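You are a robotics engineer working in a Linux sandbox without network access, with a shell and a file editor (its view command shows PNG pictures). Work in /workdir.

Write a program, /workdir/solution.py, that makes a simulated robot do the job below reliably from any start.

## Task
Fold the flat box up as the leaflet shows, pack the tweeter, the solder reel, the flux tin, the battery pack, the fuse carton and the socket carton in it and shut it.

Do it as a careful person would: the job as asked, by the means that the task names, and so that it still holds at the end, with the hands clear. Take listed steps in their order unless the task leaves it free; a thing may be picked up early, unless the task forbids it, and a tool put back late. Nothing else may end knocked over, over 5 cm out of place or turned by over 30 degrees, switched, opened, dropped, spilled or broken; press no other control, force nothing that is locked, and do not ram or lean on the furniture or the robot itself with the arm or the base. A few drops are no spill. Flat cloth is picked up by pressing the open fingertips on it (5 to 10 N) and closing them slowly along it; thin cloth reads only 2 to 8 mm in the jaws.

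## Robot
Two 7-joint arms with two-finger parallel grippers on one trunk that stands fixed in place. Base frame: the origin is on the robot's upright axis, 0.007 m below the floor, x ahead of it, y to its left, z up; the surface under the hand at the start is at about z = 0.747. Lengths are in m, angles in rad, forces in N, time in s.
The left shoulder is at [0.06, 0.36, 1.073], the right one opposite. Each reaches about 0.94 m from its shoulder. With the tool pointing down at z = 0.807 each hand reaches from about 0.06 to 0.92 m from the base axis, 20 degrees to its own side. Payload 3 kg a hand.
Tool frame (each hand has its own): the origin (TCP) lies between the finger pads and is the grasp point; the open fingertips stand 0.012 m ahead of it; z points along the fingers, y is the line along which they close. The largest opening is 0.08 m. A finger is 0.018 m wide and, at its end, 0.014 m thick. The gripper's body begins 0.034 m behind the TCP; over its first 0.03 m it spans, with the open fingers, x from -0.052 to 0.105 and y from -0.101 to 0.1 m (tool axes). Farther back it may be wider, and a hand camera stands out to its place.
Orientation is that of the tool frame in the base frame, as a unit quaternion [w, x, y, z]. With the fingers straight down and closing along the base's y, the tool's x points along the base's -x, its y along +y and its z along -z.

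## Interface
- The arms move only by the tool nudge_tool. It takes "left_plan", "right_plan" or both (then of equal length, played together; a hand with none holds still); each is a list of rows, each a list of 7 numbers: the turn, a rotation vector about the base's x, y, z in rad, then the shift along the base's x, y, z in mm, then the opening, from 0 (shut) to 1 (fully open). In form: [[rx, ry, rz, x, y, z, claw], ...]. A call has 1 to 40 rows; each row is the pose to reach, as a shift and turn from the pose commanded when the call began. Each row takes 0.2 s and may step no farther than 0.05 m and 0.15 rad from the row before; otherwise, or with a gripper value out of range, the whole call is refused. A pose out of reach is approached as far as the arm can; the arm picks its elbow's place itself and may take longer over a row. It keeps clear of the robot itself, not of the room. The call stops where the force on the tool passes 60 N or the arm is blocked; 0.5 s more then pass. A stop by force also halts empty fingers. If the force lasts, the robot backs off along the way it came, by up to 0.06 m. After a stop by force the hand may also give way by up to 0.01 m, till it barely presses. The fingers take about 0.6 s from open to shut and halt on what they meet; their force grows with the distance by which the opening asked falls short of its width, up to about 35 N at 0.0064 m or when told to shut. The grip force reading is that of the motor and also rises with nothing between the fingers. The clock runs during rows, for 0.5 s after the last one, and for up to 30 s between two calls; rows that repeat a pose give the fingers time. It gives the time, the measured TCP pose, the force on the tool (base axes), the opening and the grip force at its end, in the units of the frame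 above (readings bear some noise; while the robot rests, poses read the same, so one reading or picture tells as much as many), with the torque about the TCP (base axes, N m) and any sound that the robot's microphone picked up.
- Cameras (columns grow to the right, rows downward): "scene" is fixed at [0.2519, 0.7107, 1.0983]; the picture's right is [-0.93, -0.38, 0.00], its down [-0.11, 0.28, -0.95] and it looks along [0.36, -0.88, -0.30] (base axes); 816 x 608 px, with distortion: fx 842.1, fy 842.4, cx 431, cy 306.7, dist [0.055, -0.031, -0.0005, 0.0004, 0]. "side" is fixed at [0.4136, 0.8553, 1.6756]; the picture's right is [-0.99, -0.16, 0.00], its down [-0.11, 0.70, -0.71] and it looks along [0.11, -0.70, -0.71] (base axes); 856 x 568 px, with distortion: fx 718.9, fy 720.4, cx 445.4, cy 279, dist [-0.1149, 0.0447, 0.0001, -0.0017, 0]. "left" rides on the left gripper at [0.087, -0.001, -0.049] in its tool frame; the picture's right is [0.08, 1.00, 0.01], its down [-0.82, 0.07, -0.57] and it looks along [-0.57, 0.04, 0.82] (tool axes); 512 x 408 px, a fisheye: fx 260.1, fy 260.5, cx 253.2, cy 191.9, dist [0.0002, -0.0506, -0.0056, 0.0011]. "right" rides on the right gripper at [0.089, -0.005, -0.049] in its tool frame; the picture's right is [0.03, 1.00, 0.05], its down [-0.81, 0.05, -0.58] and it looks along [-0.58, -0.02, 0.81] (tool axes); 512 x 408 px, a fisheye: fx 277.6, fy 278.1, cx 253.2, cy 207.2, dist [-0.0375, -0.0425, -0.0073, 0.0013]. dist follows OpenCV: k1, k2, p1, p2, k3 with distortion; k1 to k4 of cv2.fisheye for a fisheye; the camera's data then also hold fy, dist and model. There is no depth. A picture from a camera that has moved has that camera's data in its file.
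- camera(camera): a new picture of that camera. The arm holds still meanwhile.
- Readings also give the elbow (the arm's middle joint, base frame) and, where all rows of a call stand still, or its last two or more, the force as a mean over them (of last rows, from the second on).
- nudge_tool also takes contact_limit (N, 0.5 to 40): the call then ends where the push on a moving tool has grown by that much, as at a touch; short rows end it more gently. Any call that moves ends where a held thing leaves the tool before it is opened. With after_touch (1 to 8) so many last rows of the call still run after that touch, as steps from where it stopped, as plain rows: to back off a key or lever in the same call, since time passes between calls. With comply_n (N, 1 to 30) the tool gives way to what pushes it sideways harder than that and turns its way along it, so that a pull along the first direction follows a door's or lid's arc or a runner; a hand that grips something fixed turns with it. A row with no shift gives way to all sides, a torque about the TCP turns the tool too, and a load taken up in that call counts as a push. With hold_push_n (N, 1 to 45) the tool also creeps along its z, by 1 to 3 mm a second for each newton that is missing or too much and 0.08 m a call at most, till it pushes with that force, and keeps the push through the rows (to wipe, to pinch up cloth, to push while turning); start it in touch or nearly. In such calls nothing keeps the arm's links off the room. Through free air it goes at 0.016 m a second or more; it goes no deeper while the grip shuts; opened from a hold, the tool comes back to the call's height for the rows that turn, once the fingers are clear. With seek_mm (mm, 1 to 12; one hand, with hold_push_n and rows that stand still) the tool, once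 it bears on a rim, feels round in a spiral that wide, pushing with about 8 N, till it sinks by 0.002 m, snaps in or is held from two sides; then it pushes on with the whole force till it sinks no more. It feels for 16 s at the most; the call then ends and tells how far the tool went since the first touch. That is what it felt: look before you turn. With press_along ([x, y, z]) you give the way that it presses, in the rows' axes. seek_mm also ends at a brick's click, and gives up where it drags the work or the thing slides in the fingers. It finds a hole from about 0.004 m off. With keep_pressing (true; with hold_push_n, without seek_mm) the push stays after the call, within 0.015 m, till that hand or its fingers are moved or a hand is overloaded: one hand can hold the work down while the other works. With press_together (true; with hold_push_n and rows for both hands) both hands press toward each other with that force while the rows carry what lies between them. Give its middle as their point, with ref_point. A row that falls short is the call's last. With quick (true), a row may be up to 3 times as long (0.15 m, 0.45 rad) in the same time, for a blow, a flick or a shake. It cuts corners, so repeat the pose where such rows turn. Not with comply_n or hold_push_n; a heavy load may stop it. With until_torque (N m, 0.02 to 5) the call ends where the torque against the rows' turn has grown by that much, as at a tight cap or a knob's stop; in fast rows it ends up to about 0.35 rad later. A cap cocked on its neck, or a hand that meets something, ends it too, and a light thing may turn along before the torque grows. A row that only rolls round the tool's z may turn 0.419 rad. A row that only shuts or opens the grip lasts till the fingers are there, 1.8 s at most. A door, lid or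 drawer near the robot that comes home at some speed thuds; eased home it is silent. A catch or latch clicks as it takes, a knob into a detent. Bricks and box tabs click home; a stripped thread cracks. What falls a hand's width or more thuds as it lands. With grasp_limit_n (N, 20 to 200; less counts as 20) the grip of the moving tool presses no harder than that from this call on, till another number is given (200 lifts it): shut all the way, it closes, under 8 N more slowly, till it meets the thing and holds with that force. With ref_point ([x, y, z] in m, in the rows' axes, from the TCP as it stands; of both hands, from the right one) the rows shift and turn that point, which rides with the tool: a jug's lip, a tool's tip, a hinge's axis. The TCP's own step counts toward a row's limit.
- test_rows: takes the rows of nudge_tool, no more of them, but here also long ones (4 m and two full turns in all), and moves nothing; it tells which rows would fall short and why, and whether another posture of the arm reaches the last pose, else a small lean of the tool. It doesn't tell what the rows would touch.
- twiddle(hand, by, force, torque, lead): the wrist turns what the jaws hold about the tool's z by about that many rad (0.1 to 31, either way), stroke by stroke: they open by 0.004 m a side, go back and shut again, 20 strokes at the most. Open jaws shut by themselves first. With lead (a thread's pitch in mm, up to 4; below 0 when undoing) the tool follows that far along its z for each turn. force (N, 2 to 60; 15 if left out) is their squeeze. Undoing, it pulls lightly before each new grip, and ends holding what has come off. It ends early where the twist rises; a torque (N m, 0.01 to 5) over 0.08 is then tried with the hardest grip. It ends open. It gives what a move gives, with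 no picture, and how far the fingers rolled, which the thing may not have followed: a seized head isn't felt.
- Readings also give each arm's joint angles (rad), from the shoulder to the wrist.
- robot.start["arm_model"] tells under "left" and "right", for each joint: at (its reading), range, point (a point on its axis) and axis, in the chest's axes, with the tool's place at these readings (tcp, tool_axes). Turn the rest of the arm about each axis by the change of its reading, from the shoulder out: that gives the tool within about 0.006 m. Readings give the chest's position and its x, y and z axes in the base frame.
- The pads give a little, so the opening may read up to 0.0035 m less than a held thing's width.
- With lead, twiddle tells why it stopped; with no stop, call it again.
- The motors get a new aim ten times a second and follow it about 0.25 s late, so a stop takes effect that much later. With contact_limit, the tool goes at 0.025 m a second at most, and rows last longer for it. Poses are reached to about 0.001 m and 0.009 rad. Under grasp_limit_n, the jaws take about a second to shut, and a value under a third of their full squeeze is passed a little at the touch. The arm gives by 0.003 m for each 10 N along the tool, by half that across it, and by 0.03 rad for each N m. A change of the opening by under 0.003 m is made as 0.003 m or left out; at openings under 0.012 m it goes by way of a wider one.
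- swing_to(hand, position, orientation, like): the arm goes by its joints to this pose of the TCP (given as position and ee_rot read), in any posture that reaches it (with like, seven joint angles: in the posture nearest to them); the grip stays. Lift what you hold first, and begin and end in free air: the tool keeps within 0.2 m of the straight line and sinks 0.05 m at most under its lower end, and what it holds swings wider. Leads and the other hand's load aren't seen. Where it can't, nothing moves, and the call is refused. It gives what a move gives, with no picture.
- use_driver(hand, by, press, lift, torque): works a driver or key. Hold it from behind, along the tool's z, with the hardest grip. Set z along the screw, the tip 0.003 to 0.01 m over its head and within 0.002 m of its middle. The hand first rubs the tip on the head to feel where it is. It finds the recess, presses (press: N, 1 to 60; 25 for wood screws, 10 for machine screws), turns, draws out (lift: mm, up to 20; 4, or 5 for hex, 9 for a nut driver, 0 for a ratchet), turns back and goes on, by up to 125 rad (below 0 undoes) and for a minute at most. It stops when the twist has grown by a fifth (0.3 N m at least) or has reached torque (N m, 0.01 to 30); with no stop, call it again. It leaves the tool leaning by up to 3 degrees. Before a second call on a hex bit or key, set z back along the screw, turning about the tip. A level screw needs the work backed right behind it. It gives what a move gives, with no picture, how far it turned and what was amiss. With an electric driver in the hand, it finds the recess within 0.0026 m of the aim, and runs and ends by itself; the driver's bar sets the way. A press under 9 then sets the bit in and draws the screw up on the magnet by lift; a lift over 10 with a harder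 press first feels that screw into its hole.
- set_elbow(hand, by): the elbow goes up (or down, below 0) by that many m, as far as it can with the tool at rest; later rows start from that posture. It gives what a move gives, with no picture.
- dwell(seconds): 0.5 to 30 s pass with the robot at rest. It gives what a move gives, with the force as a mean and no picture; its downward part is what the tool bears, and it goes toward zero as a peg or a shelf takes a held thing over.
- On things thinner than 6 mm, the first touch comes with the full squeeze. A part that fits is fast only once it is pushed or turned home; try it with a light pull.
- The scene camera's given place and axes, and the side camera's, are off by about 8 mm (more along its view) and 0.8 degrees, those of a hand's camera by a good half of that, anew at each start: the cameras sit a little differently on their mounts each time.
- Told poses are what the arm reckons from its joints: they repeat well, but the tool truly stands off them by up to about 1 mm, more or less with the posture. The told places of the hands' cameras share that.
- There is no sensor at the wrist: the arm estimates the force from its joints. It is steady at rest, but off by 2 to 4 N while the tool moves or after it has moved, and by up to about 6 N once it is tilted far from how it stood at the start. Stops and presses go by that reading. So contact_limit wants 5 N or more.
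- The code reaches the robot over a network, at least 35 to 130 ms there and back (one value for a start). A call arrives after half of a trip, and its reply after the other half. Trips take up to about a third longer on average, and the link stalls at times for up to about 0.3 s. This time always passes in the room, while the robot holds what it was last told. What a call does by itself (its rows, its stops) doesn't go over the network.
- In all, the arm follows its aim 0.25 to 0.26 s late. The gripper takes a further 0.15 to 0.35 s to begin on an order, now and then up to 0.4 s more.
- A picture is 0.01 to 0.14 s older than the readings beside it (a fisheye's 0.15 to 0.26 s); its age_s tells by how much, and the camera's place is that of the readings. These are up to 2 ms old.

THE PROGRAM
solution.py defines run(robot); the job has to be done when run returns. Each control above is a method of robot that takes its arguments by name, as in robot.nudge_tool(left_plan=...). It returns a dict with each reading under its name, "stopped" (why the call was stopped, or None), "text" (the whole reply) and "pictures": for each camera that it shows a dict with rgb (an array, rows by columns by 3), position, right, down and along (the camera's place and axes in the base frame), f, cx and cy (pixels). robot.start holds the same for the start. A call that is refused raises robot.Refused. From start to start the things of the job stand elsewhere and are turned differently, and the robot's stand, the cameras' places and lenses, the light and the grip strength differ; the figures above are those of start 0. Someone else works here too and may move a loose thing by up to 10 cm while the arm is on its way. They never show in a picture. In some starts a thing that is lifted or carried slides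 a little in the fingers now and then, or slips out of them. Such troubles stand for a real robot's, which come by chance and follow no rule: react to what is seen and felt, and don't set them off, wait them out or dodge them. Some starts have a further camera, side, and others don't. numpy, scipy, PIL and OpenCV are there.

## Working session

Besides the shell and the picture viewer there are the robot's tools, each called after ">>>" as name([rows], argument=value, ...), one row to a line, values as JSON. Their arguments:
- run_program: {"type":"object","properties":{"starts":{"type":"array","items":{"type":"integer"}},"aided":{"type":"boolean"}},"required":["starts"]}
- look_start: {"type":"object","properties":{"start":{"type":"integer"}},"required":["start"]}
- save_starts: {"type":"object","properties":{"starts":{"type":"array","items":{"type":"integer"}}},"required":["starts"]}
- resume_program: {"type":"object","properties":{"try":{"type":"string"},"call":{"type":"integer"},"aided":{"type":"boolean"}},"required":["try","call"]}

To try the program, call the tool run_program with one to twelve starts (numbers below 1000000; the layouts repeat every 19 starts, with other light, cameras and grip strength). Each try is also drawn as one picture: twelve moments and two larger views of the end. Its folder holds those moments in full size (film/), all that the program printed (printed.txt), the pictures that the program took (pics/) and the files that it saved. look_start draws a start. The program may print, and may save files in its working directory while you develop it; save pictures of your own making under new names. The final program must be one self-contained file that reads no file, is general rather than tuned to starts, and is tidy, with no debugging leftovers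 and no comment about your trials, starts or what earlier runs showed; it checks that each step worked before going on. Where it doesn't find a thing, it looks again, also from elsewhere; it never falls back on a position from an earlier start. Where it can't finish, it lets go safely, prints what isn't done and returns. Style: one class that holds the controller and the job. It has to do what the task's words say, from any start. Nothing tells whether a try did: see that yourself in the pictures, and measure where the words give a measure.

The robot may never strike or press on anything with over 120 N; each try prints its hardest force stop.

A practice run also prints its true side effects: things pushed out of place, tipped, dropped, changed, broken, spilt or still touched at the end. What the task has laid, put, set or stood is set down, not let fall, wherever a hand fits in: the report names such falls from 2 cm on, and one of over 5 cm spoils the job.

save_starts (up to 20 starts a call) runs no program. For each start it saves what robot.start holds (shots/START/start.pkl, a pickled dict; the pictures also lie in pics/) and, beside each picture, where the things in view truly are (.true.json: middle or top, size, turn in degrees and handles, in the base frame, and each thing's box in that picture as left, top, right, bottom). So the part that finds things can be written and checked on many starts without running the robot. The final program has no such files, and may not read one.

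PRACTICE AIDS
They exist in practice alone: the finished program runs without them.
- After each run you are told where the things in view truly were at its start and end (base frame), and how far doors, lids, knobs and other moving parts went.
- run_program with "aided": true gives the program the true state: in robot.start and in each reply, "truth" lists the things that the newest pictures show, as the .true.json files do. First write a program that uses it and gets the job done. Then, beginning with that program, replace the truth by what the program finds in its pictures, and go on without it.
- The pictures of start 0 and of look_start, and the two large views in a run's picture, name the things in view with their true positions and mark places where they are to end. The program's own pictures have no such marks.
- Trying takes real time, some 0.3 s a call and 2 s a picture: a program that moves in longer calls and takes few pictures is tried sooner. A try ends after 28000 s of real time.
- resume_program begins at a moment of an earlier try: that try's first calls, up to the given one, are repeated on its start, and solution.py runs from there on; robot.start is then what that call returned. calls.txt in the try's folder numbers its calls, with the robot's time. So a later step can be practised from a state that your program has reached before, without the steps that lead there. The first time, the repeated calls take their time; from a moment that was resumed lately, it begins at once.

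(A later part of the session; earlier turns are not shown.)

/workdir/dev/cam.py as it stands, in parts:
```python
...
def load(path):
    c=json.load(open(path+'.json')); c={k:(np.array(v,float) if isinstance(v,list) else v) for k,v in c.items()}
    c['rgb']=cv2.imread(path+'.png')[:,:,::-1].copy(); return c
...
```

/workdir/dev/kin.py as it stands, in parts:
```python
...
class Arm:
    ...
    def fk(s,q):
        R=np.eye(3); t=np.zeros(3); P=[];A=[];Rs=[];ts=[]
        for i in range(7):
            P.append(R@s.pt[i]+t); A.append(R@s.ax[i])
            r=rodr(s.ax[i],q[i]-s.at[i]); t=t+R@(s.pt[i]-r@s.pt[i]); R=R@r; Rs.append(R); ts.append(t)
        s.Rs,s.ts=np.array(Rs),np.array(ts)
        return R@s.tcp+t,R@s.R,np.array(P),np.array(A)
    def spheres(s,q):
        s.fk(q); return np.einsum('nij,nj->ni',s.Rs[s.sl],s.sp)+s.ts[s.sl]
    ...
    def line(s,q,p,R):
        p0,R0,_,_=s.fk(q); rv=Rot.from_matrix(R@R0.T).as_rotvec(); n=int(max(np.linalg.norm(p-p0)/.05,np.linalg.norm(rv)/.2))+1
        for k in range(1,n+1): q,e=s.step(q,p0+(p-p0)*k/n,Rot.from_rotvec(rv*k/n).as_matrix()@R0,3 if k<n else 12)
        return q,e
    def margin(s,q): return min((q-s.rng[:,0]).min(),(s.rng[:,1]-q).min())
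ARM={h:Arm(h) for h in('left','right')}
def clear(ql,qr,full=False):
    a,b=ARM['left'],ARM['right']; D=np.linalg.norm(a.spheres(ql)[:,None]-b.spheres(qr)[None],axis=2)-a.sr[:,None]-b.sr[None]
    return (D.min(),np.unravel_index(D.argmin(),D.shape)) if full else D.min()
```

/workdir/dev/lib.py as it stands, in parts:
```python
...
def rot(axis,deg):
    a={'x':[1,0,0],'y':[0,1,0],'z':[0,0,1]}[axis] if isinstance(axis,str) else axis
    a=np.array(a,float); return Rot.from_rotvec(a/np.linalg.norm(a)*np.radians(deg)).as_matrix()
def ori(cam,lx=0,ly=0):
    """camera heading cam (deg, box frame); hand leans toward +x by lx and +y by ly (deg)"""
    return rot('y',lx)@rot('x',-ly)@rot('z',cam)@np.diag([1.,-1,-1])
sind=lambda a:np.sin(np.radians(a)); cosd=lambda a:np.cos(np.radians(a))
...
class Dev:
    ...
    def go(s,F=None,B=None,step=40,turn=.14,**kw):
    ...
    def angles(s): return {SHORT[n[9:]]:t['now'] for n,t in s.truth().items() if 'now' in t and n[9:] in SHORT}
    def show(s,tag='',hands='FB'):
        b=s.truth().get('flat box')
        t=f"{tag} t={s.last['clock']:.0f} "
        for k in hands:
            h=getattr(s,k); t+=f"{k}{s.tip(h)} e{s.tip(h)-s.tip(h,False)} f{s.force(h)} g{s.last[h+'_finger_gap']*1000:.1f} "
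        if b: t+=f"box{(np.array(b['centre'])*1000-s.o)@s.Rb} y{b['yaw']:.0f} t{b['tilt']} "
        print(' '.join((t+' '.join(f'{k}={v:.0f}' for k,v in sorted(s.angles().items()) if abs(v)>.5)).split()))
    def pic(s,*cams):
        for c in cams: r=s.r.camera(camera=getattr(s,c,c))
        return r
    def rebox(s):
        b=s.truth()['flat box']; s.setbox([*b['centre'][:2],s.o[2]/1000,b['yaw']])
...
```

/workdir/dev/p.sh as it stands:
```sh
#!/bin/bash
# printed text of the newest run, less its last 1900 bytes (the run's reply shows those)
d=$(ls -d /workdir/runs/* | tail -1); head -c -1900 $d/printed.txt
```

View /workdir/dev/a.png

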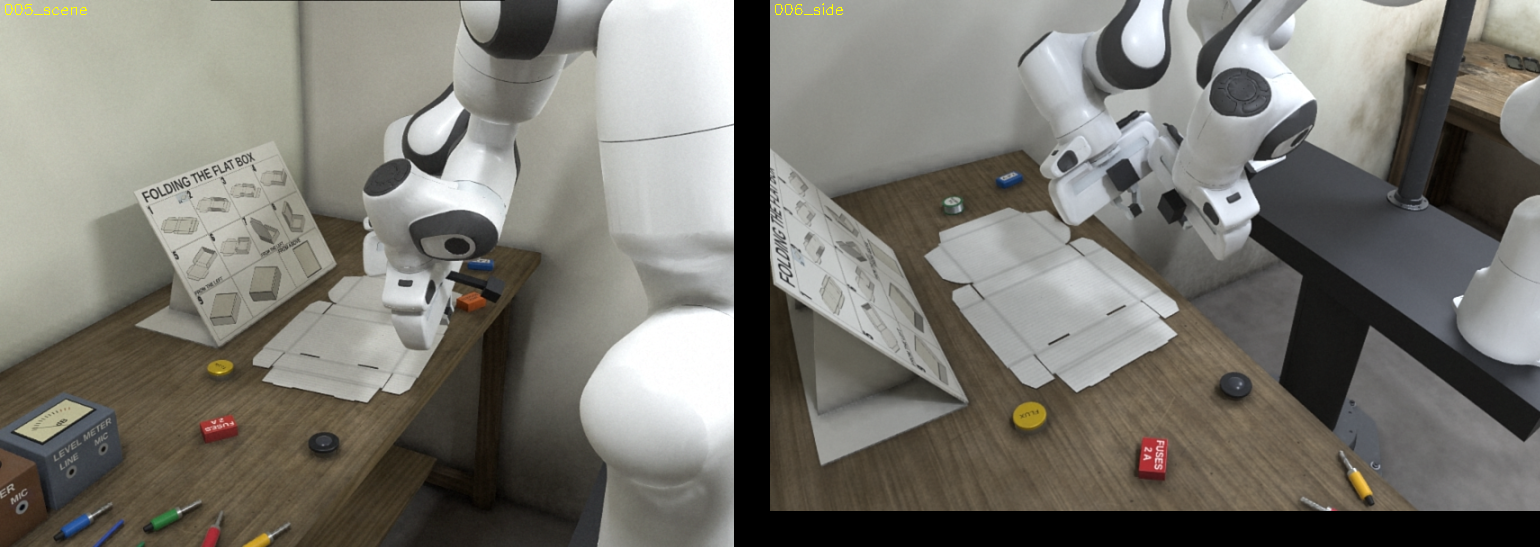

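```bash
cd /workdir
python3 - <<'E'
import sys; sys.path.insert(0,'/workdir/dev')
from kin import *
from lib import *
import re
log=pickle.load(open('dev/meet.pkl','rb'))
np.set_printoptions(precision=0,suppress=True,linewidth=200)
def segs(h,q):
    p,R,P,A=ARM[h].fk(np.array(q)); t=np.linspace(0,1,15)[:,None]
    return [a+(b-a)*t for a,b in((P[3],P[4]),(P[4],P[6]),(P[6],p))]
def row(a,b): return np.array([np.linalg.norm(u[:,None]-v[None],axis=2).min() for u in segs('left',a) for v in segs('right',b)])*1000
for k,a,b,t in log:
    if k=='meet':
        m=re.search(r'\(row \d+: ([^;]*)',t); s=re.search(r'stopped in row \d+[^:]*: (.{30})',t)
        print(row(a,b),m and m.group(1)[-14:],s and s.group(1))
o=np.array([.625,-.066,.747]); Rb=rot('z',-172)
def Q(h,p,R):
    a=ARM[h]; q,e=a.line(a.at,o+Rb@(np.array(p)-R[:,2]*12)/1000,Rb@R); return q
for F,B in[(([20,-12,100],ori(-90)),([20,55,100],ori(90,0,15))),(([149,-63,8],ori(-90,3,-2)),([20,40,5],ori(90,0,15))),(([67,-60,45],ori(-90,14)),([0,55,5],ori(90,0,15))),(([110,-72,34],ori(-90,10)),([0,58,5],ori(90,0,17))),(([150,-66,2],ori(-90)),([0,55,5],ori(90,0,15)))]:
    print(row(Q('left',*F),Q('right',*B)))
print([l for l in log[3][3].split('\n') if not l.startswith(('left_','right_','chest'))])
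E
```

```text
[268. 260. 267. 235. 170. 144. 236. 158.  84.] None the force on the tool passed i
[285. 285. 317. 218. 200. 206. 218. 200. 205.]  the other arm None
[257. 246. 253. 187. 136. 135. 187. 135. 121.]  the other arm None
[277. 246. 246. 203. 128. 123. 203. 126.  81.]  the other arm None
[277. 258. 261. 205. 144. 143. 205. 142. 115.]  the other arm None
[285. 237. 237. 205. 118. 117. 205. 117. 102.]  the other arm None
[307. 263. 263. 209. 140. 140. 209. 137. 128.]  the other arm None
[337. 309. 309. 235. 180. 179. 235. 164. 129.] None the force on the tool passed i
[339. 299. 284. 242. 175. 149. 242. 158.  80.] None the force on the tool passed i
[257. 240. 241. 186. 131. 114. 186. 129.  75.] None None
[257. 244. 251. 196. 130. 119. 196. 128.  74.]  the other arm None
[265. 265. 291. 201. 169. 156. 201. 167. 108.]  the other arm None
[318. 238. 238. 241. 122. 116. 241. 122.  87.]  the other arm None
[276. 274. 281. 267. 223. 192. 273. 198. 129.] None None
[227. 227. 268. 175. 170. 192. 175. 170. 150.] None None
[239. 239. 256. 202. 178. 168. 202. 178. 138.] None None
[293. 254. 254. 280. 184. 176. 284. 167. 117.] None None
[271. 256. 260. 198. 134. 125. 198. 127.  72.]  the other arm the force on the tool passed i
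[310. 271. 267. 234. 146. 133. 234. 136.  67.] None None
[249. 246. 265. 165. 147. 156. 165. 147. 143.]  the other arm None
[279. 284. 304. 245. 235. 225. 245. 235. 193.] None None
[287. 256. 256. 238. 147. 144. 238. 144. 112.] None the force on the tool passed i
[270. 251. 250. 207. 131. 114. 207. 129.  73.] None None
[253. 219. 219. 229. 125. 120. 232. 125. 100.] None None
[251. 251. 272. 222. 189. 159. 223. 186. 117.] None None
[197. 197. 279. 145. 140. 173. 145. 140. 161.]  the other arm None
[241. 248. 272. 208. 182. 167. 208. 181. 119.] None None
[259. 254. 270. 193. 163. 161. 193. 163. 143.]  the other arm None
[258. 248. 257. 221. 149. 142. 221. 149. 126.]  the other arm None
[260. 245. 250. 202. 129. 124. 202. 127.  82.] None None
[306. 254. 254. 240. 138. 132. 240. 132.  82.] None None
[258. 258. 292. 194. 169. 172. 194. 169. 140.]  the other arm None
[309. 296. 289. 233. 174. 154. 233. 166.  99.] None None
[255. 242. 249. 204. 131. 127. 204. 129. 105.]  the other arm None
[319. 310. 291. 236. 189. 153. 236. 176.  96.] None None
[244. 253. 261. 201. 155. 130. 201. 151.  77.] None None
[199. 190. 207. 176.  96.  94. 181.  96.  70.]
[271. 271. 301. 201. 183. 189. 201. 183. 168.]
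[271. 271. 303. 188. 168. 177. 188. 165. 143.]
[293. 293. 329. 211. 199. 210. 211. 199. 177.]
[282. 282. 315. 219. 204. 209. 219. 204. 195.]
['clock: 7.9', "left joints allow a turn about the tool's z of: [5.061, -2.094]", 'stops so far: 1, the hardest at 83 N', 'stopped in row 11 (left hand): the force on the tool passed its limit at 83 N (the readings are from after the stop) (hand on the other arm); the commanded pose is now the measured one']
```

```bash
cd /workdir; cat > dev/cfg.py <<'E'
import sys; sys.path.insert(0,'/workdir/dev')
from kin import *
from lib import *
def segs(h,q):
    p,R,P,A=ARM[h].fk(np.array(q)); t=np.linspace(0,1,15)[:,None]
    return [a+(b-a)*t for a,b in((P[3],P[4]),(P[4],P[6]),(P[6],p))]
HOME={'left':np.array([.1,0,.1,2.2,0,.9,.2]),'right':np.array([.1,0,.1,2.2,0,.9,.2])}
OUT={'left':np.array([-.35,.1,.6,2.2,0,.9,.2]),'right':np.array([-.35,.1,.6,2.2,0,.9,.2])}
def check(F,B,box=(.5,.05,.74,180),home=HOME,tag=''):
    o=np.array(box[:3]); Rb=rot('z',box[3]); hs=('left','right') if Rb[1,1]<0 else('right','left'); q={};err=0
    for h,(p,R) in zip(hs,(F,B)):
        a=ARM[h]; q[h],e=a.line(home[h],o+Rb@(np.array(p)-R[:,2]*12)/1000,Rb@R); err=max(err,e)
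    a,b=ARM['left'],ARM['right']; D=np.linalg.norm(a.spheres(q['left'])[:,None]-b.spheres(q['right'])[None],axis=2)-a.sr[:,None]-b.sr[None]
    r=np.array([np.linalg.norm(u[:,None]-v[None],axis=2).min() for u in segs('left',q['left']) for v in segs('right',q['right'])])*1000
    return dict(hand=round(D[13:,13:].min()*1000),link=round(min(D[:13].min(),D[:,:13].min())*1000),ww=round(r[4]),wf=round(min(r[1],r[3])),jm=round(min(ARM[h].margin(q[h]) for h in hs),2).item(),err=round(err*1000))
E
python3 - <<'E'
import sys; sys.path.insert(0,'/workdir/dev')
from cfg import *
for box in((.45,.05,.74,180),(.63,.05,.74,180)):
  for name,B,Fs in[('near',([-45,35,5],ori(90,0,15)),[([154,-62,0],ori(-90)),([96,-62,25],ori(-90)),([96,-62,25],ori(-90,0,-15)),([136,-62,25],ori(-90))]),
     ('far',([45,35,5],ori(90,0,15)),[([-154,-62,0],ori(-90)),([-96,-62,25],ori(-90)),([-96,-62,25],ori(-90,0,-15))]),
     ('front',([0,35,5],ori(90,0,15)),[([0,-189,0],ori(0)),([0,-95,70],ori(0)),([0,-95,70],ori(0,0,-20))]),
     ('roll',([0,110,5],ori(90,0,15)),[([0,-60,45],ori(0)),([0,-78,20],ori(0))])]:
    for F in Fs: print(box[0],name,F[0],check(F,B,box))
E
```

```text
0.45 near [154, -62, 0] {'hand': 70, 'link': 103, 'ww': 233, 'wf': 257, 'jm': 0.23, 'err': 0}
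0.45 near [96, -62, 25] {'hand': 63, 'link': 74, 'ww': 190, 'wf': 225, 'jm': 0.31, 'err': 0}
0.45 near [96, -62, 25] {'hand': 83, 'link': 90, 'ww': 210, 'wf': 249, 'jm': 0.36, 'err': 0}
0.45 near [136, -62, 25] {'hand': 66, 'link': 95, 'ww': 218, 'wf': 240, 'jm': 0.23, 'err': 0}
0.45 far [-154, -62, 0] {'hand': 70, 'link': 58, 'ww': 229, 'wf': 245, 'jm': 0.59, 'err': 0}
0.45 far [-96, -62, 25] {'hand': 63, 'link': 46, 'ww': 191, 'wf': 236, 'jm': 0.59, 'err': 0}
0.45 far [-96, -62, 25] {'hand': 83, 'link': 56, 'ww': 209, 'wf': 239, 'jm': 0.59, 'err': 0}
0.45 front [0, -189, 0] {'hand': 112, 'link': 116, 'ww': 253, 'wf': 318, 'jm': 0.4, 'err': 0}
0.45 front [0, -95, 70] {'hand': 33, 'link': 17, 'ww': 173, 'wf': 249, 'jm': 0.46, 'err': 0}
0.45 front [0, -95, 70] {'hand': 68, 'link': 49, 'ww': 207, 'wf': 275, 'jm': 0.45, 'err': 0}
0.45 roll [0, -60, 45] {'hand': 64, 'link': 55, 'ww': 204, 'wf': 274, 'jm': 0.54, 'err': 0}
0.45 roll [0, -78, 20] {'hand': 77, 'link': 76, 'ww': 218, 'wf': 296, 'jm': 0.52, 'err': 0}
0.63 near [154, -62, 0] {'hand': 70, 'link': 103, 'ww': 231, 'wf': 249, 'jm': 0.65, 'err': 0}
0.63 near [96, -62, 25] {'hand': 63, 'link': 74, 'ww': 188, 'wf': 217, 'jm': 0.75, 'err': 0}
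0.63 near [96, -62, 25] {'hand': 83, 'link': 98, 'ww': 210, 'wf': 244, 'jm': 0.72, 'err': 0}
0.63 near [136, -62, 25] {'hand': 66, 'link': 95, 'ww': 215, 'wf': 232, 'jm': 0.68, 'err': 0}
0.63 far [-154, -62, 0] {'hand': 70, 'link': 41, 'ww': 222, 'wf': 229, 'jm': 0.56, 'err': 0}
0.63 far [-96, -62, 25] {'hand': 63, 'link': 28, 'ww': 190, 'wf': 224, 'jm': 0.81, 'err': 0}
0.63 far [-96, -62, 25] {'hand': 83, 'link': 60, 'ww': 210, 'wf': 243, 'jm': 0.81, 'err': 0}
0.63 front [0, -189, 0] {'hand': 112, 'link': 116, 'ww': 253, 'wf': 308, 'jm': 0.84, 'err': 0}
0.63 front [0, -95, 70] {'hand': 33, 'link': 17, 'ww': 173, 'wf': 244, 'jm': 0.84, 'err': 0}
0.63 front [0, -95, 70] {'hand': 68, 'link': 49, 'ww': 207, 'wf': 280, 'jm': 0.84, 'err': 0}
0.63 roll [0, -60, 45] {'hand': 64, 'link': 55, 'ww': 204, 'wf': 276, 'jm': 0.93, 'err': 0}
0.63 roll [0, -78, 20] {'hand': 77, 'link': 76, 'ww': 218, 'wf': 296, 'jm': 0.93, 'err': 0}
```

```bash
cd /workdir; cat > solution.py <<'E'
import sys; sys.path.insert(0,'/workdir/dev')
from lib import *
def run(robot):
    d=Dev(robot); Y=-65
    d.go(F=[([160,Y-50,150],ori(-90),0)],B=[([-45,33,100],ori(90,0,15),80)])
    d.go(B=[[-45,33,15]])
    d.go(B=[[-45,33,3.5]],step=4); d.show('pin')
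    d.go(B=[([-35,33,3.5],rot('z',5)@ori(90,0,15))],step=4,turn=.03); d.show('dragged')
    d.rebox()
    d.go(B=[([-45,33,15],ori(90,0,15))]); d.go(B=[[-45,33,-3]],step=4); d.show('pin')
    def W(x,z,a):
        R=ori(-90,0,-a); return (np.array([x,Y,z])-R@np.array([0,12,0.]),R,0)
    def A(r,t,a=0): return W(96.5+r*cosd(t)+1.5*sind(t),1.5+r*sind(t)-1.5*cosd(t),a)
    d.rebox()
    d.go(F=[W(150,30,0),W(147,10,0)]); d.go(F=[W(146,0,0)],step=4)
    r=45.5-6.5
    d.go(F=[A(r+2,0)]+[A(r,t) for t in(5,10,15,20)],step=4); d.show('lift20','F')
    for t in(30,40,50,60):
        d.go(F=[A(r,t-5),A(r,t)],step=4); d.show(f'lift{t}','F')
        if d.angles()['RS']<3: return
    for t,a in((70,5),(80,10),(90,15)):
        d.go(F=[A(33,t,a)],step=4); d.show(f'push{t}','F')
    def release(t):
        d.go(F=[A(30,u,15) for u in range(t,29,-10)],step=5); d.show('  released','')
    release(90)
    for t in(110,130,150):
        d.go(F=[A(30,u,15) for u in range(30,t+1,10)],step=5); d.show(f'push{t}','F')
        release(t)
    d.last=robot.dwell(seconds=5); d.show('wait','')
    d.last=robot.dwell(seconds=20); d.show('wait','')
E
```

```text
(no output)
```

>>> run_program(starts=[3], aided=true)

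```text
start 3: the program ran to its end; ended at 14 s after 10 calls; force stops 0; side effects: spares is still touched; spares left side is still touched; picture: runs/015_start3/film.png
truly, at the start (base frame, m): flat box middle [0.514, 0.082, 0.746], turned 175.0 degrees; tweeter middle [0.592, 0.393, 0.756], turned -35.0 degrees; flat box inside top [0.514, 0.08, 0.748], turned 175.0 degrees; solder reel middle [0.49, 0.442, 0.755], turned 116.0 degrees; flux tin middle [0.684, -0.208, 0.753], turned 71.0 degrees; battery pack middle [0.442, 0.356, 0.753], turned 163.0 degrees; fuse carton middle [0.537, -0.282, 0.754], turned 49.0 degrees; socket carton middle [0.517, -0.361, 0.755], turned 120.0 degrees; flat box left lid wing middle [0.605, -0.133, 0.746], turned to 0.0 degrees (shut 90.0, open 0.0); flat box lid flap middle [0.488, -0.215, 0.746], turned to 0.0 degrees (shut 90.0, open 0.0); flat box lid middle [0.496, -0.121, 0.746], turned to 0.0 degrees (shut 90.0, open 0.0); flat box inner wall middle [0.528, 0.237, 0.746], turned to 0.0 degrees (shut 90.0, open 0.0); flat box right front ear middle [0.405, 0.199, 0.746], turned to -0.0 degrees (shut 90.0, open 0.0); flat box wall top middle [0.526, 0.211, 0.746], turned to -0.0 degrees (shut 90.0, open 0.0); flat box left back ear middle [0.624, -0.032, 0.746], turned to 0.0 degrees (shut 90.0, open 0.0); flat box front wall middle [0.524, 0.186, 0.746], turned to -0.0 degrees (shut 90.0, open 0.0)
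truly, at the end (base frame, m): flat box middle [0.517, 0.081, 0.746], turned 174.0 degrees; tweeter middle [0.592, 0.393, 0.756], turned -35.0 degrees; flat box inside top [0.517, 0.08, 0.748], turned 174.0 degrees; solder reel middle [0.49, 0.442, 0.755], turned 116.0 degrees; flux tin middle [0.684, -0.208, 0.753], turned 71.0 degrees; battery pack middle [0.442, 0.356, 0.753], turned 163.0 degrees; fuse carton middle [0.537, -0.282, 0.754], turned 49.0 degrees; socket carton middle [0.517, -0.361, 0.755], turned 120.0 degrees; flat box right front ear middle [0.41, 0.2, 0.746], turned to 0.0 degrees (shut 90.0, open 0.0); flat box right side middle [0.399, 0.094, 0.746], turned to 0.0 degrees (shut 90.0, open 0.0); flat box back wall middle [0.506, -0.022, 0.746], turned to 0.0 degrees (shut 90.0, open 0.0); flat box left side middle [0.636, 0.069, 0.746], turned to 0.0 degrees (shut 90.0, open 0.0); flat box left back ear middle [0.625, -0.034, 0.746], turned to 0.0 degrees (shut 90.0, open 0.0); flat box front wall middle [0.528, 0.185, 0.746], turned to 0.0 degrees (shut 90.0, open 0.0); flat box left front ear middle [0.647, 0.175, 0.746], turned to 0.0 degrees (shut 90.0, open 0.0); flat box wall top middle [0.531, 0.211, 0.746], turned to -0.0 degrees (shut 90.0, open 0.0)
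truly, parts that move: flat box left lid wing turns from 90 (shut) to 0 (open) degrees: 0 at the start, 0 to 0 on the way, 0 at the end; flat box lid flap turns from 90 (shut) to 0 (open) degrees: 0 at the start, 0 to 0 on the way, 0 at the end; flat box lid turns from 90 (shut) to 0 (open) degrees: 0 at the start, 0 to 0 on the way, 0 at the end; flat box inner wall turns from 90 (shut) to 0 (open) degrees: 0 at the start, 0 to 0 on the way, 0 at the end; flat box right front ear turns from 90 (shut) to 0 (open) degrees: -0 at the start, -0 to -0 on the way, 0 at the end; flat box wall top turns from 90 (shut) to 0 (open) degrees: -0 at the start, -0 to -0 on the way, -0 at the end; flat box left back ear turns from 90 (shut) to 0 (open) degrees: 0 at the start, 0 to 0 on the way, 0 at the end; flat box front wall turns from 90 (shut) to 0 (open) degrees: -0 at the start, -0 to -0 on the way, 0 at the end
pin t=5 F[ 160.4 -115.2 149.7] e[ 0.4 -0.2 -0.3] f[1.8 0.3 0.2] g0.0 B[-45.5 32.8 4.9] e[-0.5 -0.2 1.4] f[1. 0.6 2.4] g80.0 box[0. 0. 1.] y175 t0
dragged t=7 F[ 160.4 -115.3 149.6] e[ 0.4 -0.3 -0.4] f[1.7 0.1 0.2] g0.0 B[-36. 33.2 5.2] e[-1. 0.2 1.7] f[-1.1 -0.5 0.7] g80.0 box[1.9 1.2 1. ] y175 t0
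pin t=9 F[ 158.7 -116.3 149.8] e[ 0.6 -0.2 -0.2] f[1.8 0.3 0.2] g0.0 B[-46.5 32.4 4.8] e[-1.5 -0.6 7.8] f[ 3.2 3. 15.8] g80.0 box[-0.9 -1.1 1. ] y175 t0
lift20 t=14 F[148. -66.8 11.9] e[ 2.3 -1.8 -1.5] f[ 7.4 -2. -2.4] g0.0 box[-4.1 0.6 1. ] y174 t0 RS=14
lift30 t=14 F[143.5 -65.2 19.8] e[ 0.5 -0.2 0.1] f[ 1.4 0. -0.2] g0.0 box[-4.1 0.6 1. ] y174 t0
```

```bash
cd /workdir; dev/p.sh
```

```text
(no output)
```

```bash
cd /workdir; cat > solution.py <<'E'
import sys; sys.path.insert(0,'/workdir/dev')
from lib import *
def run(robot):
    d=Dev(robot); Y=-45
    d.go(F=[([200,Y-70,150],ori(-90),80)],B=[([0,50,100],ori(90),80)])
    d.go(B=[[0,50,15]])
    d.go(B=[[0,50,-1]],step=4); d.show('press','B')
    d.go(B=[([30,50,-1],rot('z',5)@ori(90))],step=4,turn=.03); d.show('dragged','B')
    d.go(B=[[30,50,20]]); d.show('up','B')
    d.rebox()
    d.go(B=[([-45,15,15],ori(90,0,15))]); d.go(B=[[-45,15,-7]],step=4); d.show('pin','B')
    def W(x,z,a):
        R=ori(-90,0,-a); return (np.array([x,Y,z])-R@np.array([0,52,0.]),R,80)
    def A(r,t,a=0): return W(96.5+r*cosd(t)+1.5*sind(t),1.5+r*sind(t)-1.5*cosd(t),a)
    def L(t,pre): return W(96.5+45.5*cosd(t)-pre,45.5*sind(t),0)
    d.rebox()
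    d.go(F=[W(150,30,0),W(147,10,0)]); d.go(F=[W(146,0,0)],step=4)
    d.go(F=[L(0,9),L(5,13),L(10,13),L(20,13)],step=4); d.show('lift20')
    for t,pre in((30,11),(40,9),(50,7)):
        d.go(F=[L(t,pre)],step=4); d.show(f'lift{t}','F')
        if d.angles()['RS']<3: return
    for t,a in((70,8),(80,12),(90,15)):
        d.go(F=[A(33,t,a)],step=4); d.show(f'push{t}','F')
    def release(t):
        d.go(F=[A(30,u,15) for u in range(t,29,-10)],step=5); d.show('  released','')
    release(90)
    for t in(110,130,150):
        d.go(F=[A(30,u,15) for u in range(30,t+1,10)],step=5); d.show(f'push{t}','F')
        release(t)
    d.last=robot.dwell(seconds=5); d.show('wait','')
    d.last=robot.dwell(seconds=20); d.show('wait','')
E
```

```text
(no output)
```

>>> run_program(starts=[3], aided=true)

```text
start 3: the program ran to its end; ended at 80 s after 25 calls; force stops 0; side effects: spares is still touched; picture: runs/016_start3/film.png
truly, at the start (base frame, m): flat box middle [0.514, 0.082, 0.746], turned 175.0 degrees; tweeter middle [0.592, 0.393, 0.756], turned -35.0 degrees; flat box inside top [0.514, 0.08, 0.748], turned 175.0 degrees; solder reel middle [0.49, 0.442, 0.755], turned 116.0 degrees; flux tin middle [0.684, -0.208, 0.753], turned 71.0 degrees; battery pack middle [0.442, 0.356, 0.753], turned 163.0 degrees; fuse carton middle [0.537, -0.282, 0.754], turned 49.0 degrees; socket carton middle [0.517, -0.361, 0.755], turned 120.0 degrees; flat box left lid wing middle [0.605, -0.133, 0.746], turned to 0.0 degrees (shut 90.0, open 0.0); flat box lid flap middle [0.488, -0.215, 0.746], turned to 0.0 degrees (shut 90.0, open 0.0); flat box lid middle [0.496, -0.121, 0.746], turned to 0.0 degrees (shut 90.0, open 0.0); flat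 box inner wall middle [0.528, 0.237, 0.746], turned to 0.0 degrees (shut 90.0, open 0.0); flat box right front ear middle [0.405, 0.199, 0.746], turned to -0.0 degrees (shut 90.0, open 0.0); flat box wall top middle [0.526, 0.211, 0.746], turned to -0.0 degrees (shut 90.0, open 0.0); flat box left back ear middle [0.624, -0.032, 0.746], turned to 0.0 degrees (shut 90.0, open 0.0); flat box front wall middle [0.524, 0.186, 0.746], turned to -0.0 degrees (shut 90.0, open 0.0)
truly, at the end (base frame, m): flat box middle [0.513, 0.082, 0.746], turned 174.0 degrees; tweeter middle [0.592, 0.393, 0.756], turned -35.0 degrees; flat box inside top [0.513, 0.081, 0.748], turned 174.0 degrees; solder reel middle [0.49, 0.442, 0.755], turned 116.0 degrees; flux tin middle [0.684, -0.208, 0.753], turned 71.0 degrees; battery pack middle [0.442, 0.356, 0.753], turned 163.0 degrees; fuse carton middle [0.537, -0.282, 0.754], turned 49.0 degrees; socket carton middle [0.517, -0.361, 0.755], turned 120.0 degrees; flat box left side middle [0.631, 0.07, 0.746], turned to 0.0 degrees (shut 90.0, open 0.0); flat box right side middle [0.395, 0.095, 0.748], turned to 3.8 degrees (shut 90.0, open 0.0); flat box right front ear middle [0.406, 0.201, 0.748], turned to 0.0 degrees (shut 90.0, open 0.0); flat box back wall middle [0.502, -0.021, 0.746], turned to 0.0 degrees (shut 90.0, open 0.0); flat box left back ear middle [0.62, -0.033, 0.746], turned to 0.1 degrees (shut 90.0, open 0.0); flat box front wall middle [0.524, 0.186, 0.746], turned to 0.0 degrees (shut 90.0, open 0.0); flat box left front ear middle [0.643, 0.176, 0.746], turned to 0.0 degrees (shut 90.0, open 0.0); flat box wall top middle [0.527, 0.212, 0.746], turned to -0.0 degrees (shut 90.0, open 0.0)
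truly, parts that move: flat box left lid wing turns from 90 (shut) to 0 (open) degrees: 0 at the start, 0 to 0 on the way, 0 at the end; flat box lid flap turns from 90 (shut) to 0 (open) degrees: 0 at the start, 0 to 0 on the way, 0 at the end; flat box lid turns from 90 (shut) to 0 (open) degrees: 0 at the start, 0 to 0 on the way, -0 at the end; flat box inner wall turns from 90 (shut) to 0 (open) degrees: 0 at the start, 0 to 0 on the way, 0 at the end; flat box right front ear turns from 90 (shut) to 0 (open) degrees: -0 at the start, -0 to -0 on the way, 0 at the end; flat box wall top turns from 90 (shut) to 0 (open) degrees: -0 at the start, -0 to -0 on the way, -0 at the end; flat box left back ear turns from 90 (shut) to 0 (open) degrees: 0 at the start, 0 to 0.1 on the way, 0.1 at the end; flat box front wall turns from 90 (shut) to 0 (open) degrees: -0 at the start, -0 to -0 on the way, 0 at the end
press t=6 B[-0.7 49.4 2.7] e[-0.7 -0.6 3.7] f[2.4 2.6 8.8] g80.0 box[-1. -0.1 1. ] y175 t0
dragged t=8 B[27.6 49.2 2.7] e[-2.4 -0.8 3.7] f[-2.7 -2.5 7.2] g80.0 box[11. -0. 1.] y175 t0
up t=8 B[30.2 49.9 19.8] e[ 0.2 -0.1 -0.2] f[ 0.6 -2. -1.2] g80.0 box[11. -0. 1.] y175 t0
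pin t=11 B[-45.9 14.5 4.6] e[-0.9 -0.5 11.6] f[ 5.7 4. 22.2] g80.0 box[0. 0. 1.] y175 t0
lift20 t=16 F[182.5 -47.2 12.7] e[ 4.2 -2.2 -2.9] f[ 9. -2.6 -3.2] g79.2 B[-49.1 13.8 4.7] e[-4.1 -1.2 11.7] f[-2.4 -0.1 19.7] g79.6 box[-10. 0.1 1. ] y174 t0 RS=14
lift30 t=17 F[177.3 -45.3 22.5] e[ 0.3 -0.3 -0.2] f[ 3.1 -0.9 -0.3] g80.0 box[-10. 0.1 1. ] y174 t0 RS=4
lift40 t=18 F[175.1 -45.4 29. ] e[ 0.8 -0.4 -0.2] f[ 2.1 0.3 -0.3] g80.0 box[-10. 0.1 1. ] y174 t0 RS=4
lift50 t=19 F[170.7 -44.8 34.7] e[-0.1 0.2 -0.2] f[ 3.2 0.2 -0.6] g80.0 box[-10. 0.1 1. ] y174 t0 RS=4
push70 t=20 F[161.7 -45. 32.3] e[0.5 0. 0.3] f[ 2.9 -0.7 0.6] g80.0 box[-10. 0.1 1. ] y174 t0 RS=4
push80 t=21 F[156.5 -45. 34. ] e[0.8 0. 0.2] f[ 1. 0.7 -1.6] g80.0 box[-10. 0.1 1. ] y174 t0 RS=4
push90 t=22 F[150.2 -45.3 35. ] e[ 0.2 -0.3 0.5] f[ 1.5 -0.3 -0.7] g80.0 box[-10. 0.1 1. ] y174 t0 RS=4
released t=25 box[-10. 0.1 1. ] y174 t0 RS=4
push110 t=29 F[139.8 -45.6 30.6] e[ 0.2 -0.6 0.4] f[ 2.5 -0.4 -2.1] g80.0 box[-10. 0.1 1. ] y174 t0 RS=4
released t=33 box[-10. 0.1 1. ] y174 t0 RS=4
push130 t=38 F[130.8 -45.1 24.8] e[ 0.4 -0.1 -0.6] f[ 1.8 -1.2 1.4] g80.0 box[-10. 0.1 1. ] y174 t0 RS=4
released t=43 box[-10. 0.1 1. ] y174 t0 RS=4
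push150 t=48 F[123.7 -45.2 18.2] e[ 0.4 -0.2 0.4] f[ 2.1 -0.1 0.3] g80.0 box[-10. 0.1 1. ] y174 t0 RS=4
released t=54 box[-10. 0.1 1. ] y174 t0 RS=4
wait t=59 box[-10. 0.1 1. ] y174 t0 RS=4
wait t=80 box[-10. 0.1 1. ] y174 t0 RS=4
```

```bash
cd /workdir; dev/p.sh
```

```text
(no output)
```

```bash
cd /workdir
cat > solution.py <<'E'
import sys; sys.path.insert(0,'/workdir/dev')
from lib import *
def run(robot):
    d=Dev(robot)
    d.go(F=[([200,-120,150],ori(-90),80)],B=[([0,50,100],ori(90),80)])
    for z,step,R in((-1,1,ori(90)),(-4,4,ori(90)),(0,4,ori(90,0,12))):
        d.rebox()
        d.go(B=[([0,50,15],R)]); d.go(B=[[0,50,z]],step=4); d.go(B=[[10,50,z]],step=step); d.go(B=[[10,50,15]]); d.show('dragged','')
    d.rebox(); Y=30
    def W(s,x,z,a=0):
        R=ori(-90*s,-a*s); return (np.array([s*x,Y,z])-R@np.array([0,52,0.]),R,80)
    def both(way,**kw): d.go(F=[W(1,*w) for w in way],B=[W(-1,*w) for w in way],**kw)
    def L(t,pre): return (96.5+45.5*cosd(t)-pre,45.5*sind(t))
    d.go(B=[W(-1,148,30)])
    both([(148,30),(147,10)]); both([(146,0)],step=4)
    both([L(0,7),L(5,10),L(10,10),L(20,10)],step=4); d.show('lift20')
    for t,pre in((30,9),(40,8),(50,7)):
        both([L(t,pre)],step=4); d.show(f'lift{t}')
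        if d.angles()['RS']<10: return
    d.pic('scene')
    both([(112,25)],step=4); d.show('a')
    for x,z,a in((107,12,0),(100,12,0),(92,12,0),(86,16,10),(80,20,15)):
        both([(x,z,a)],step=4); d.show(f'push{x}')
        both([(135,12,0)],step=5); d.show('  released','')
    d.last=robot.dwell(seconds=5); d.show('wait','')
    d.last=robot.dwell(seconds=20); d.show('wait','')
E
```

```text
(no output)
```

>>> run_program(starts=[3], aided=true)

```text
start 3: the program ran to its end; ended at 25 s after 18 calls; force stops 0; side effects: spares right side is still touched; spares left side is still touched; picture: runs/017_start3/film.png
truly, at the start (base frame, m): flat box middle [0.514, 0.082, 0.746], turned 175.0 degrees; tweeter middle [0.592, 0.393, 0.756], turned -35.0 degrees; flat box inside top [0.514, 0.08, 0.748], turned 175.0 degrees; solder reel middle [0.49, 0.442, 0.755], turned 116.0 degrees; flux tin middle [0.684, -0.208, 0.753], turned 71.0 degrees; battery pack middle [0.442, 0.356, 0.753], turned 163.0 degrees; fuse carton middle [0.537, -0.282, 0.754], turned 49.0 degrees; socket carton middle [0.517, -0.361, 0.755], turned 120.0 degrees; flat box left lid wing middle [0.605, -0.133, 0.746], turned to 0.0 degrees (shut 90.0, open 0.0); flat box lid flap middle [0.488, -0.215, 0.746], turned to 0.0 degrees (shut 90.0, open 0.0); flat box lid middle [0.496, -0.121, 0.746], turned to 0.0 degrees (shut 90.0, open 0.0); flat box inner wall middle [0.528, 0.237, 0.746], turned to 0.0 degrees (shut 90.0, open 0.0); flat box right front ear middle [0.405, 0.199, 0.746], turned to -0.0 degrees (shut 90.0, open 0.0); flat box wall top middle [0.526, 0.211, 0.746], turned to -0.0 degrees (shut 90.0, open 0.0); flat box left back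 ear middle [0.624, -0.032, 0.746], turned to 0.0 degrees (shut 90.0, open 0.0); flat box front wall middle [0.524, 0.186, 0.746], turned to -0.0 degrees (shut 90.0, open 0.0)
truly, at the end (base frame, m): flat box middle [0.504, 0.083, 0.768], turned 174.0 degrees; tweeter middle [0.592, 0.393, 0.756], turned -35.0 degrees; flat box inside top [0.504, 0.081, 0.77], turned 174.0 degrees; solder reel middle [0.49, 0.442, 0.755], turned 116.0 degrees; flux tin middle [0.684, -0.208, 0.753], turned 71.0 degrees; battery pack middle [0.442, 0.356, 0.753], turned 163.0 degrees; fuse carton middle [0.537, -0.282, 0.754], turned 49.0 degrees; socket carton middle [0.517, -0.361, 0.755], turned 120.0 degrees; flat box left side middle [0.623, 0.07, 0.773], turned to 0.0 degrees (shut 90.0, open 0.0); flat box right side middle [0.386, 0.095, 0.764], turned to 0.0 degrees (shut 90.0, open 0.0); flat box right back ear middle [0.375, -0.008, 0.763], turned to 0.0 degrees (shut 90.0, open 0.0); flat box left back ear middle [0.611, -0.033, 0.772], turned to 0.0 degrees (shut 90.0, open 0.0); flat box left front ear middle [0.634, 0.176, 0.773], turned to 0.0 degrees (shut 90.0, open 0.0); flat box right front ear middle [0.397, 0.201, 0.764], turned to 0.0 degrees (shut 90.0, open 0.0); leaflet middle [0.869, -0.011, 0.878], turned -85.0 degrees; flat box right lid wing middle [0.374, -0.111, 0.761], turned to 0.0 degrees (shut 90.0, open 0.0)
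truly, parts that move: flat box left lid wing turns from 90 (shut) to 0 (open) degrees: 0 at the start, 0 to 0 on the way, 0 at the end; flat box lid flap turns from 90 (shut) to 0 (open) degrees: 0 at the start, 0 to 0 on the way, 0 at the end; flat box lid turns from 90 (shut) to 0 (open) degrees: 0 at the start, 0 to 0 on the way, 0 at the end; flat box inner wall turns from 90 (shut) to 0 (open) degrees: 0 at the start, 0 to 0 on the way, 0 at the end; flat box right front ear turns from 90 (shut) to 0 (open) degrees: -0 at the start, -0 to -0 on the way, 0 at the end; flat box wall top turns from 90 (shut) to 0 (open) degrees: -0 at the start, -0 to -0 on the way, -0 at the end; flat box left back ear turns from 90 (shut) to 0 (open) degrees: 0 at the start, 0 to 0 on the way, 0 at the end; flat box front wall turns from 90 (shut) to 0 (open) degrees: -0 at the start, -0 to -0 on the way, 0 at the end
dragged t=9 box[2. 0.2 1. ] y175 t0
dragged t=13 box[ 4.1 -0.6 1. ] y175 t0
dragged t=17 box[ 5.1 -0.6 1. ] y175 t0
lift20 t=24 F[191.8 27.8 11.9] e[10.5 -2.2 -3.7] f[28.1 -0.1 -2. ] g77.3 B[-193.8 33.7 20.7] e[-12.5 3.7 5.1] f[-28.2 -2.8 1.2] g77.3 box[-1.1 0.9 17. ] y174 t2
lift30 t=25 F[191.5 27.9 18.3] e[12.6 -2.1 -4.4] f[33.1 -0.3 -2.1] g77.0 B[-192.7 34.3 28.2] e[-13.8 4.3 5.5] f[-30.5 0.1 -0.4] g77.0 box[-1.1 0.9 23. ] y174 t2
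```

```bash
cd /workdir; dev/p.sh
```

```text
(no output)
```

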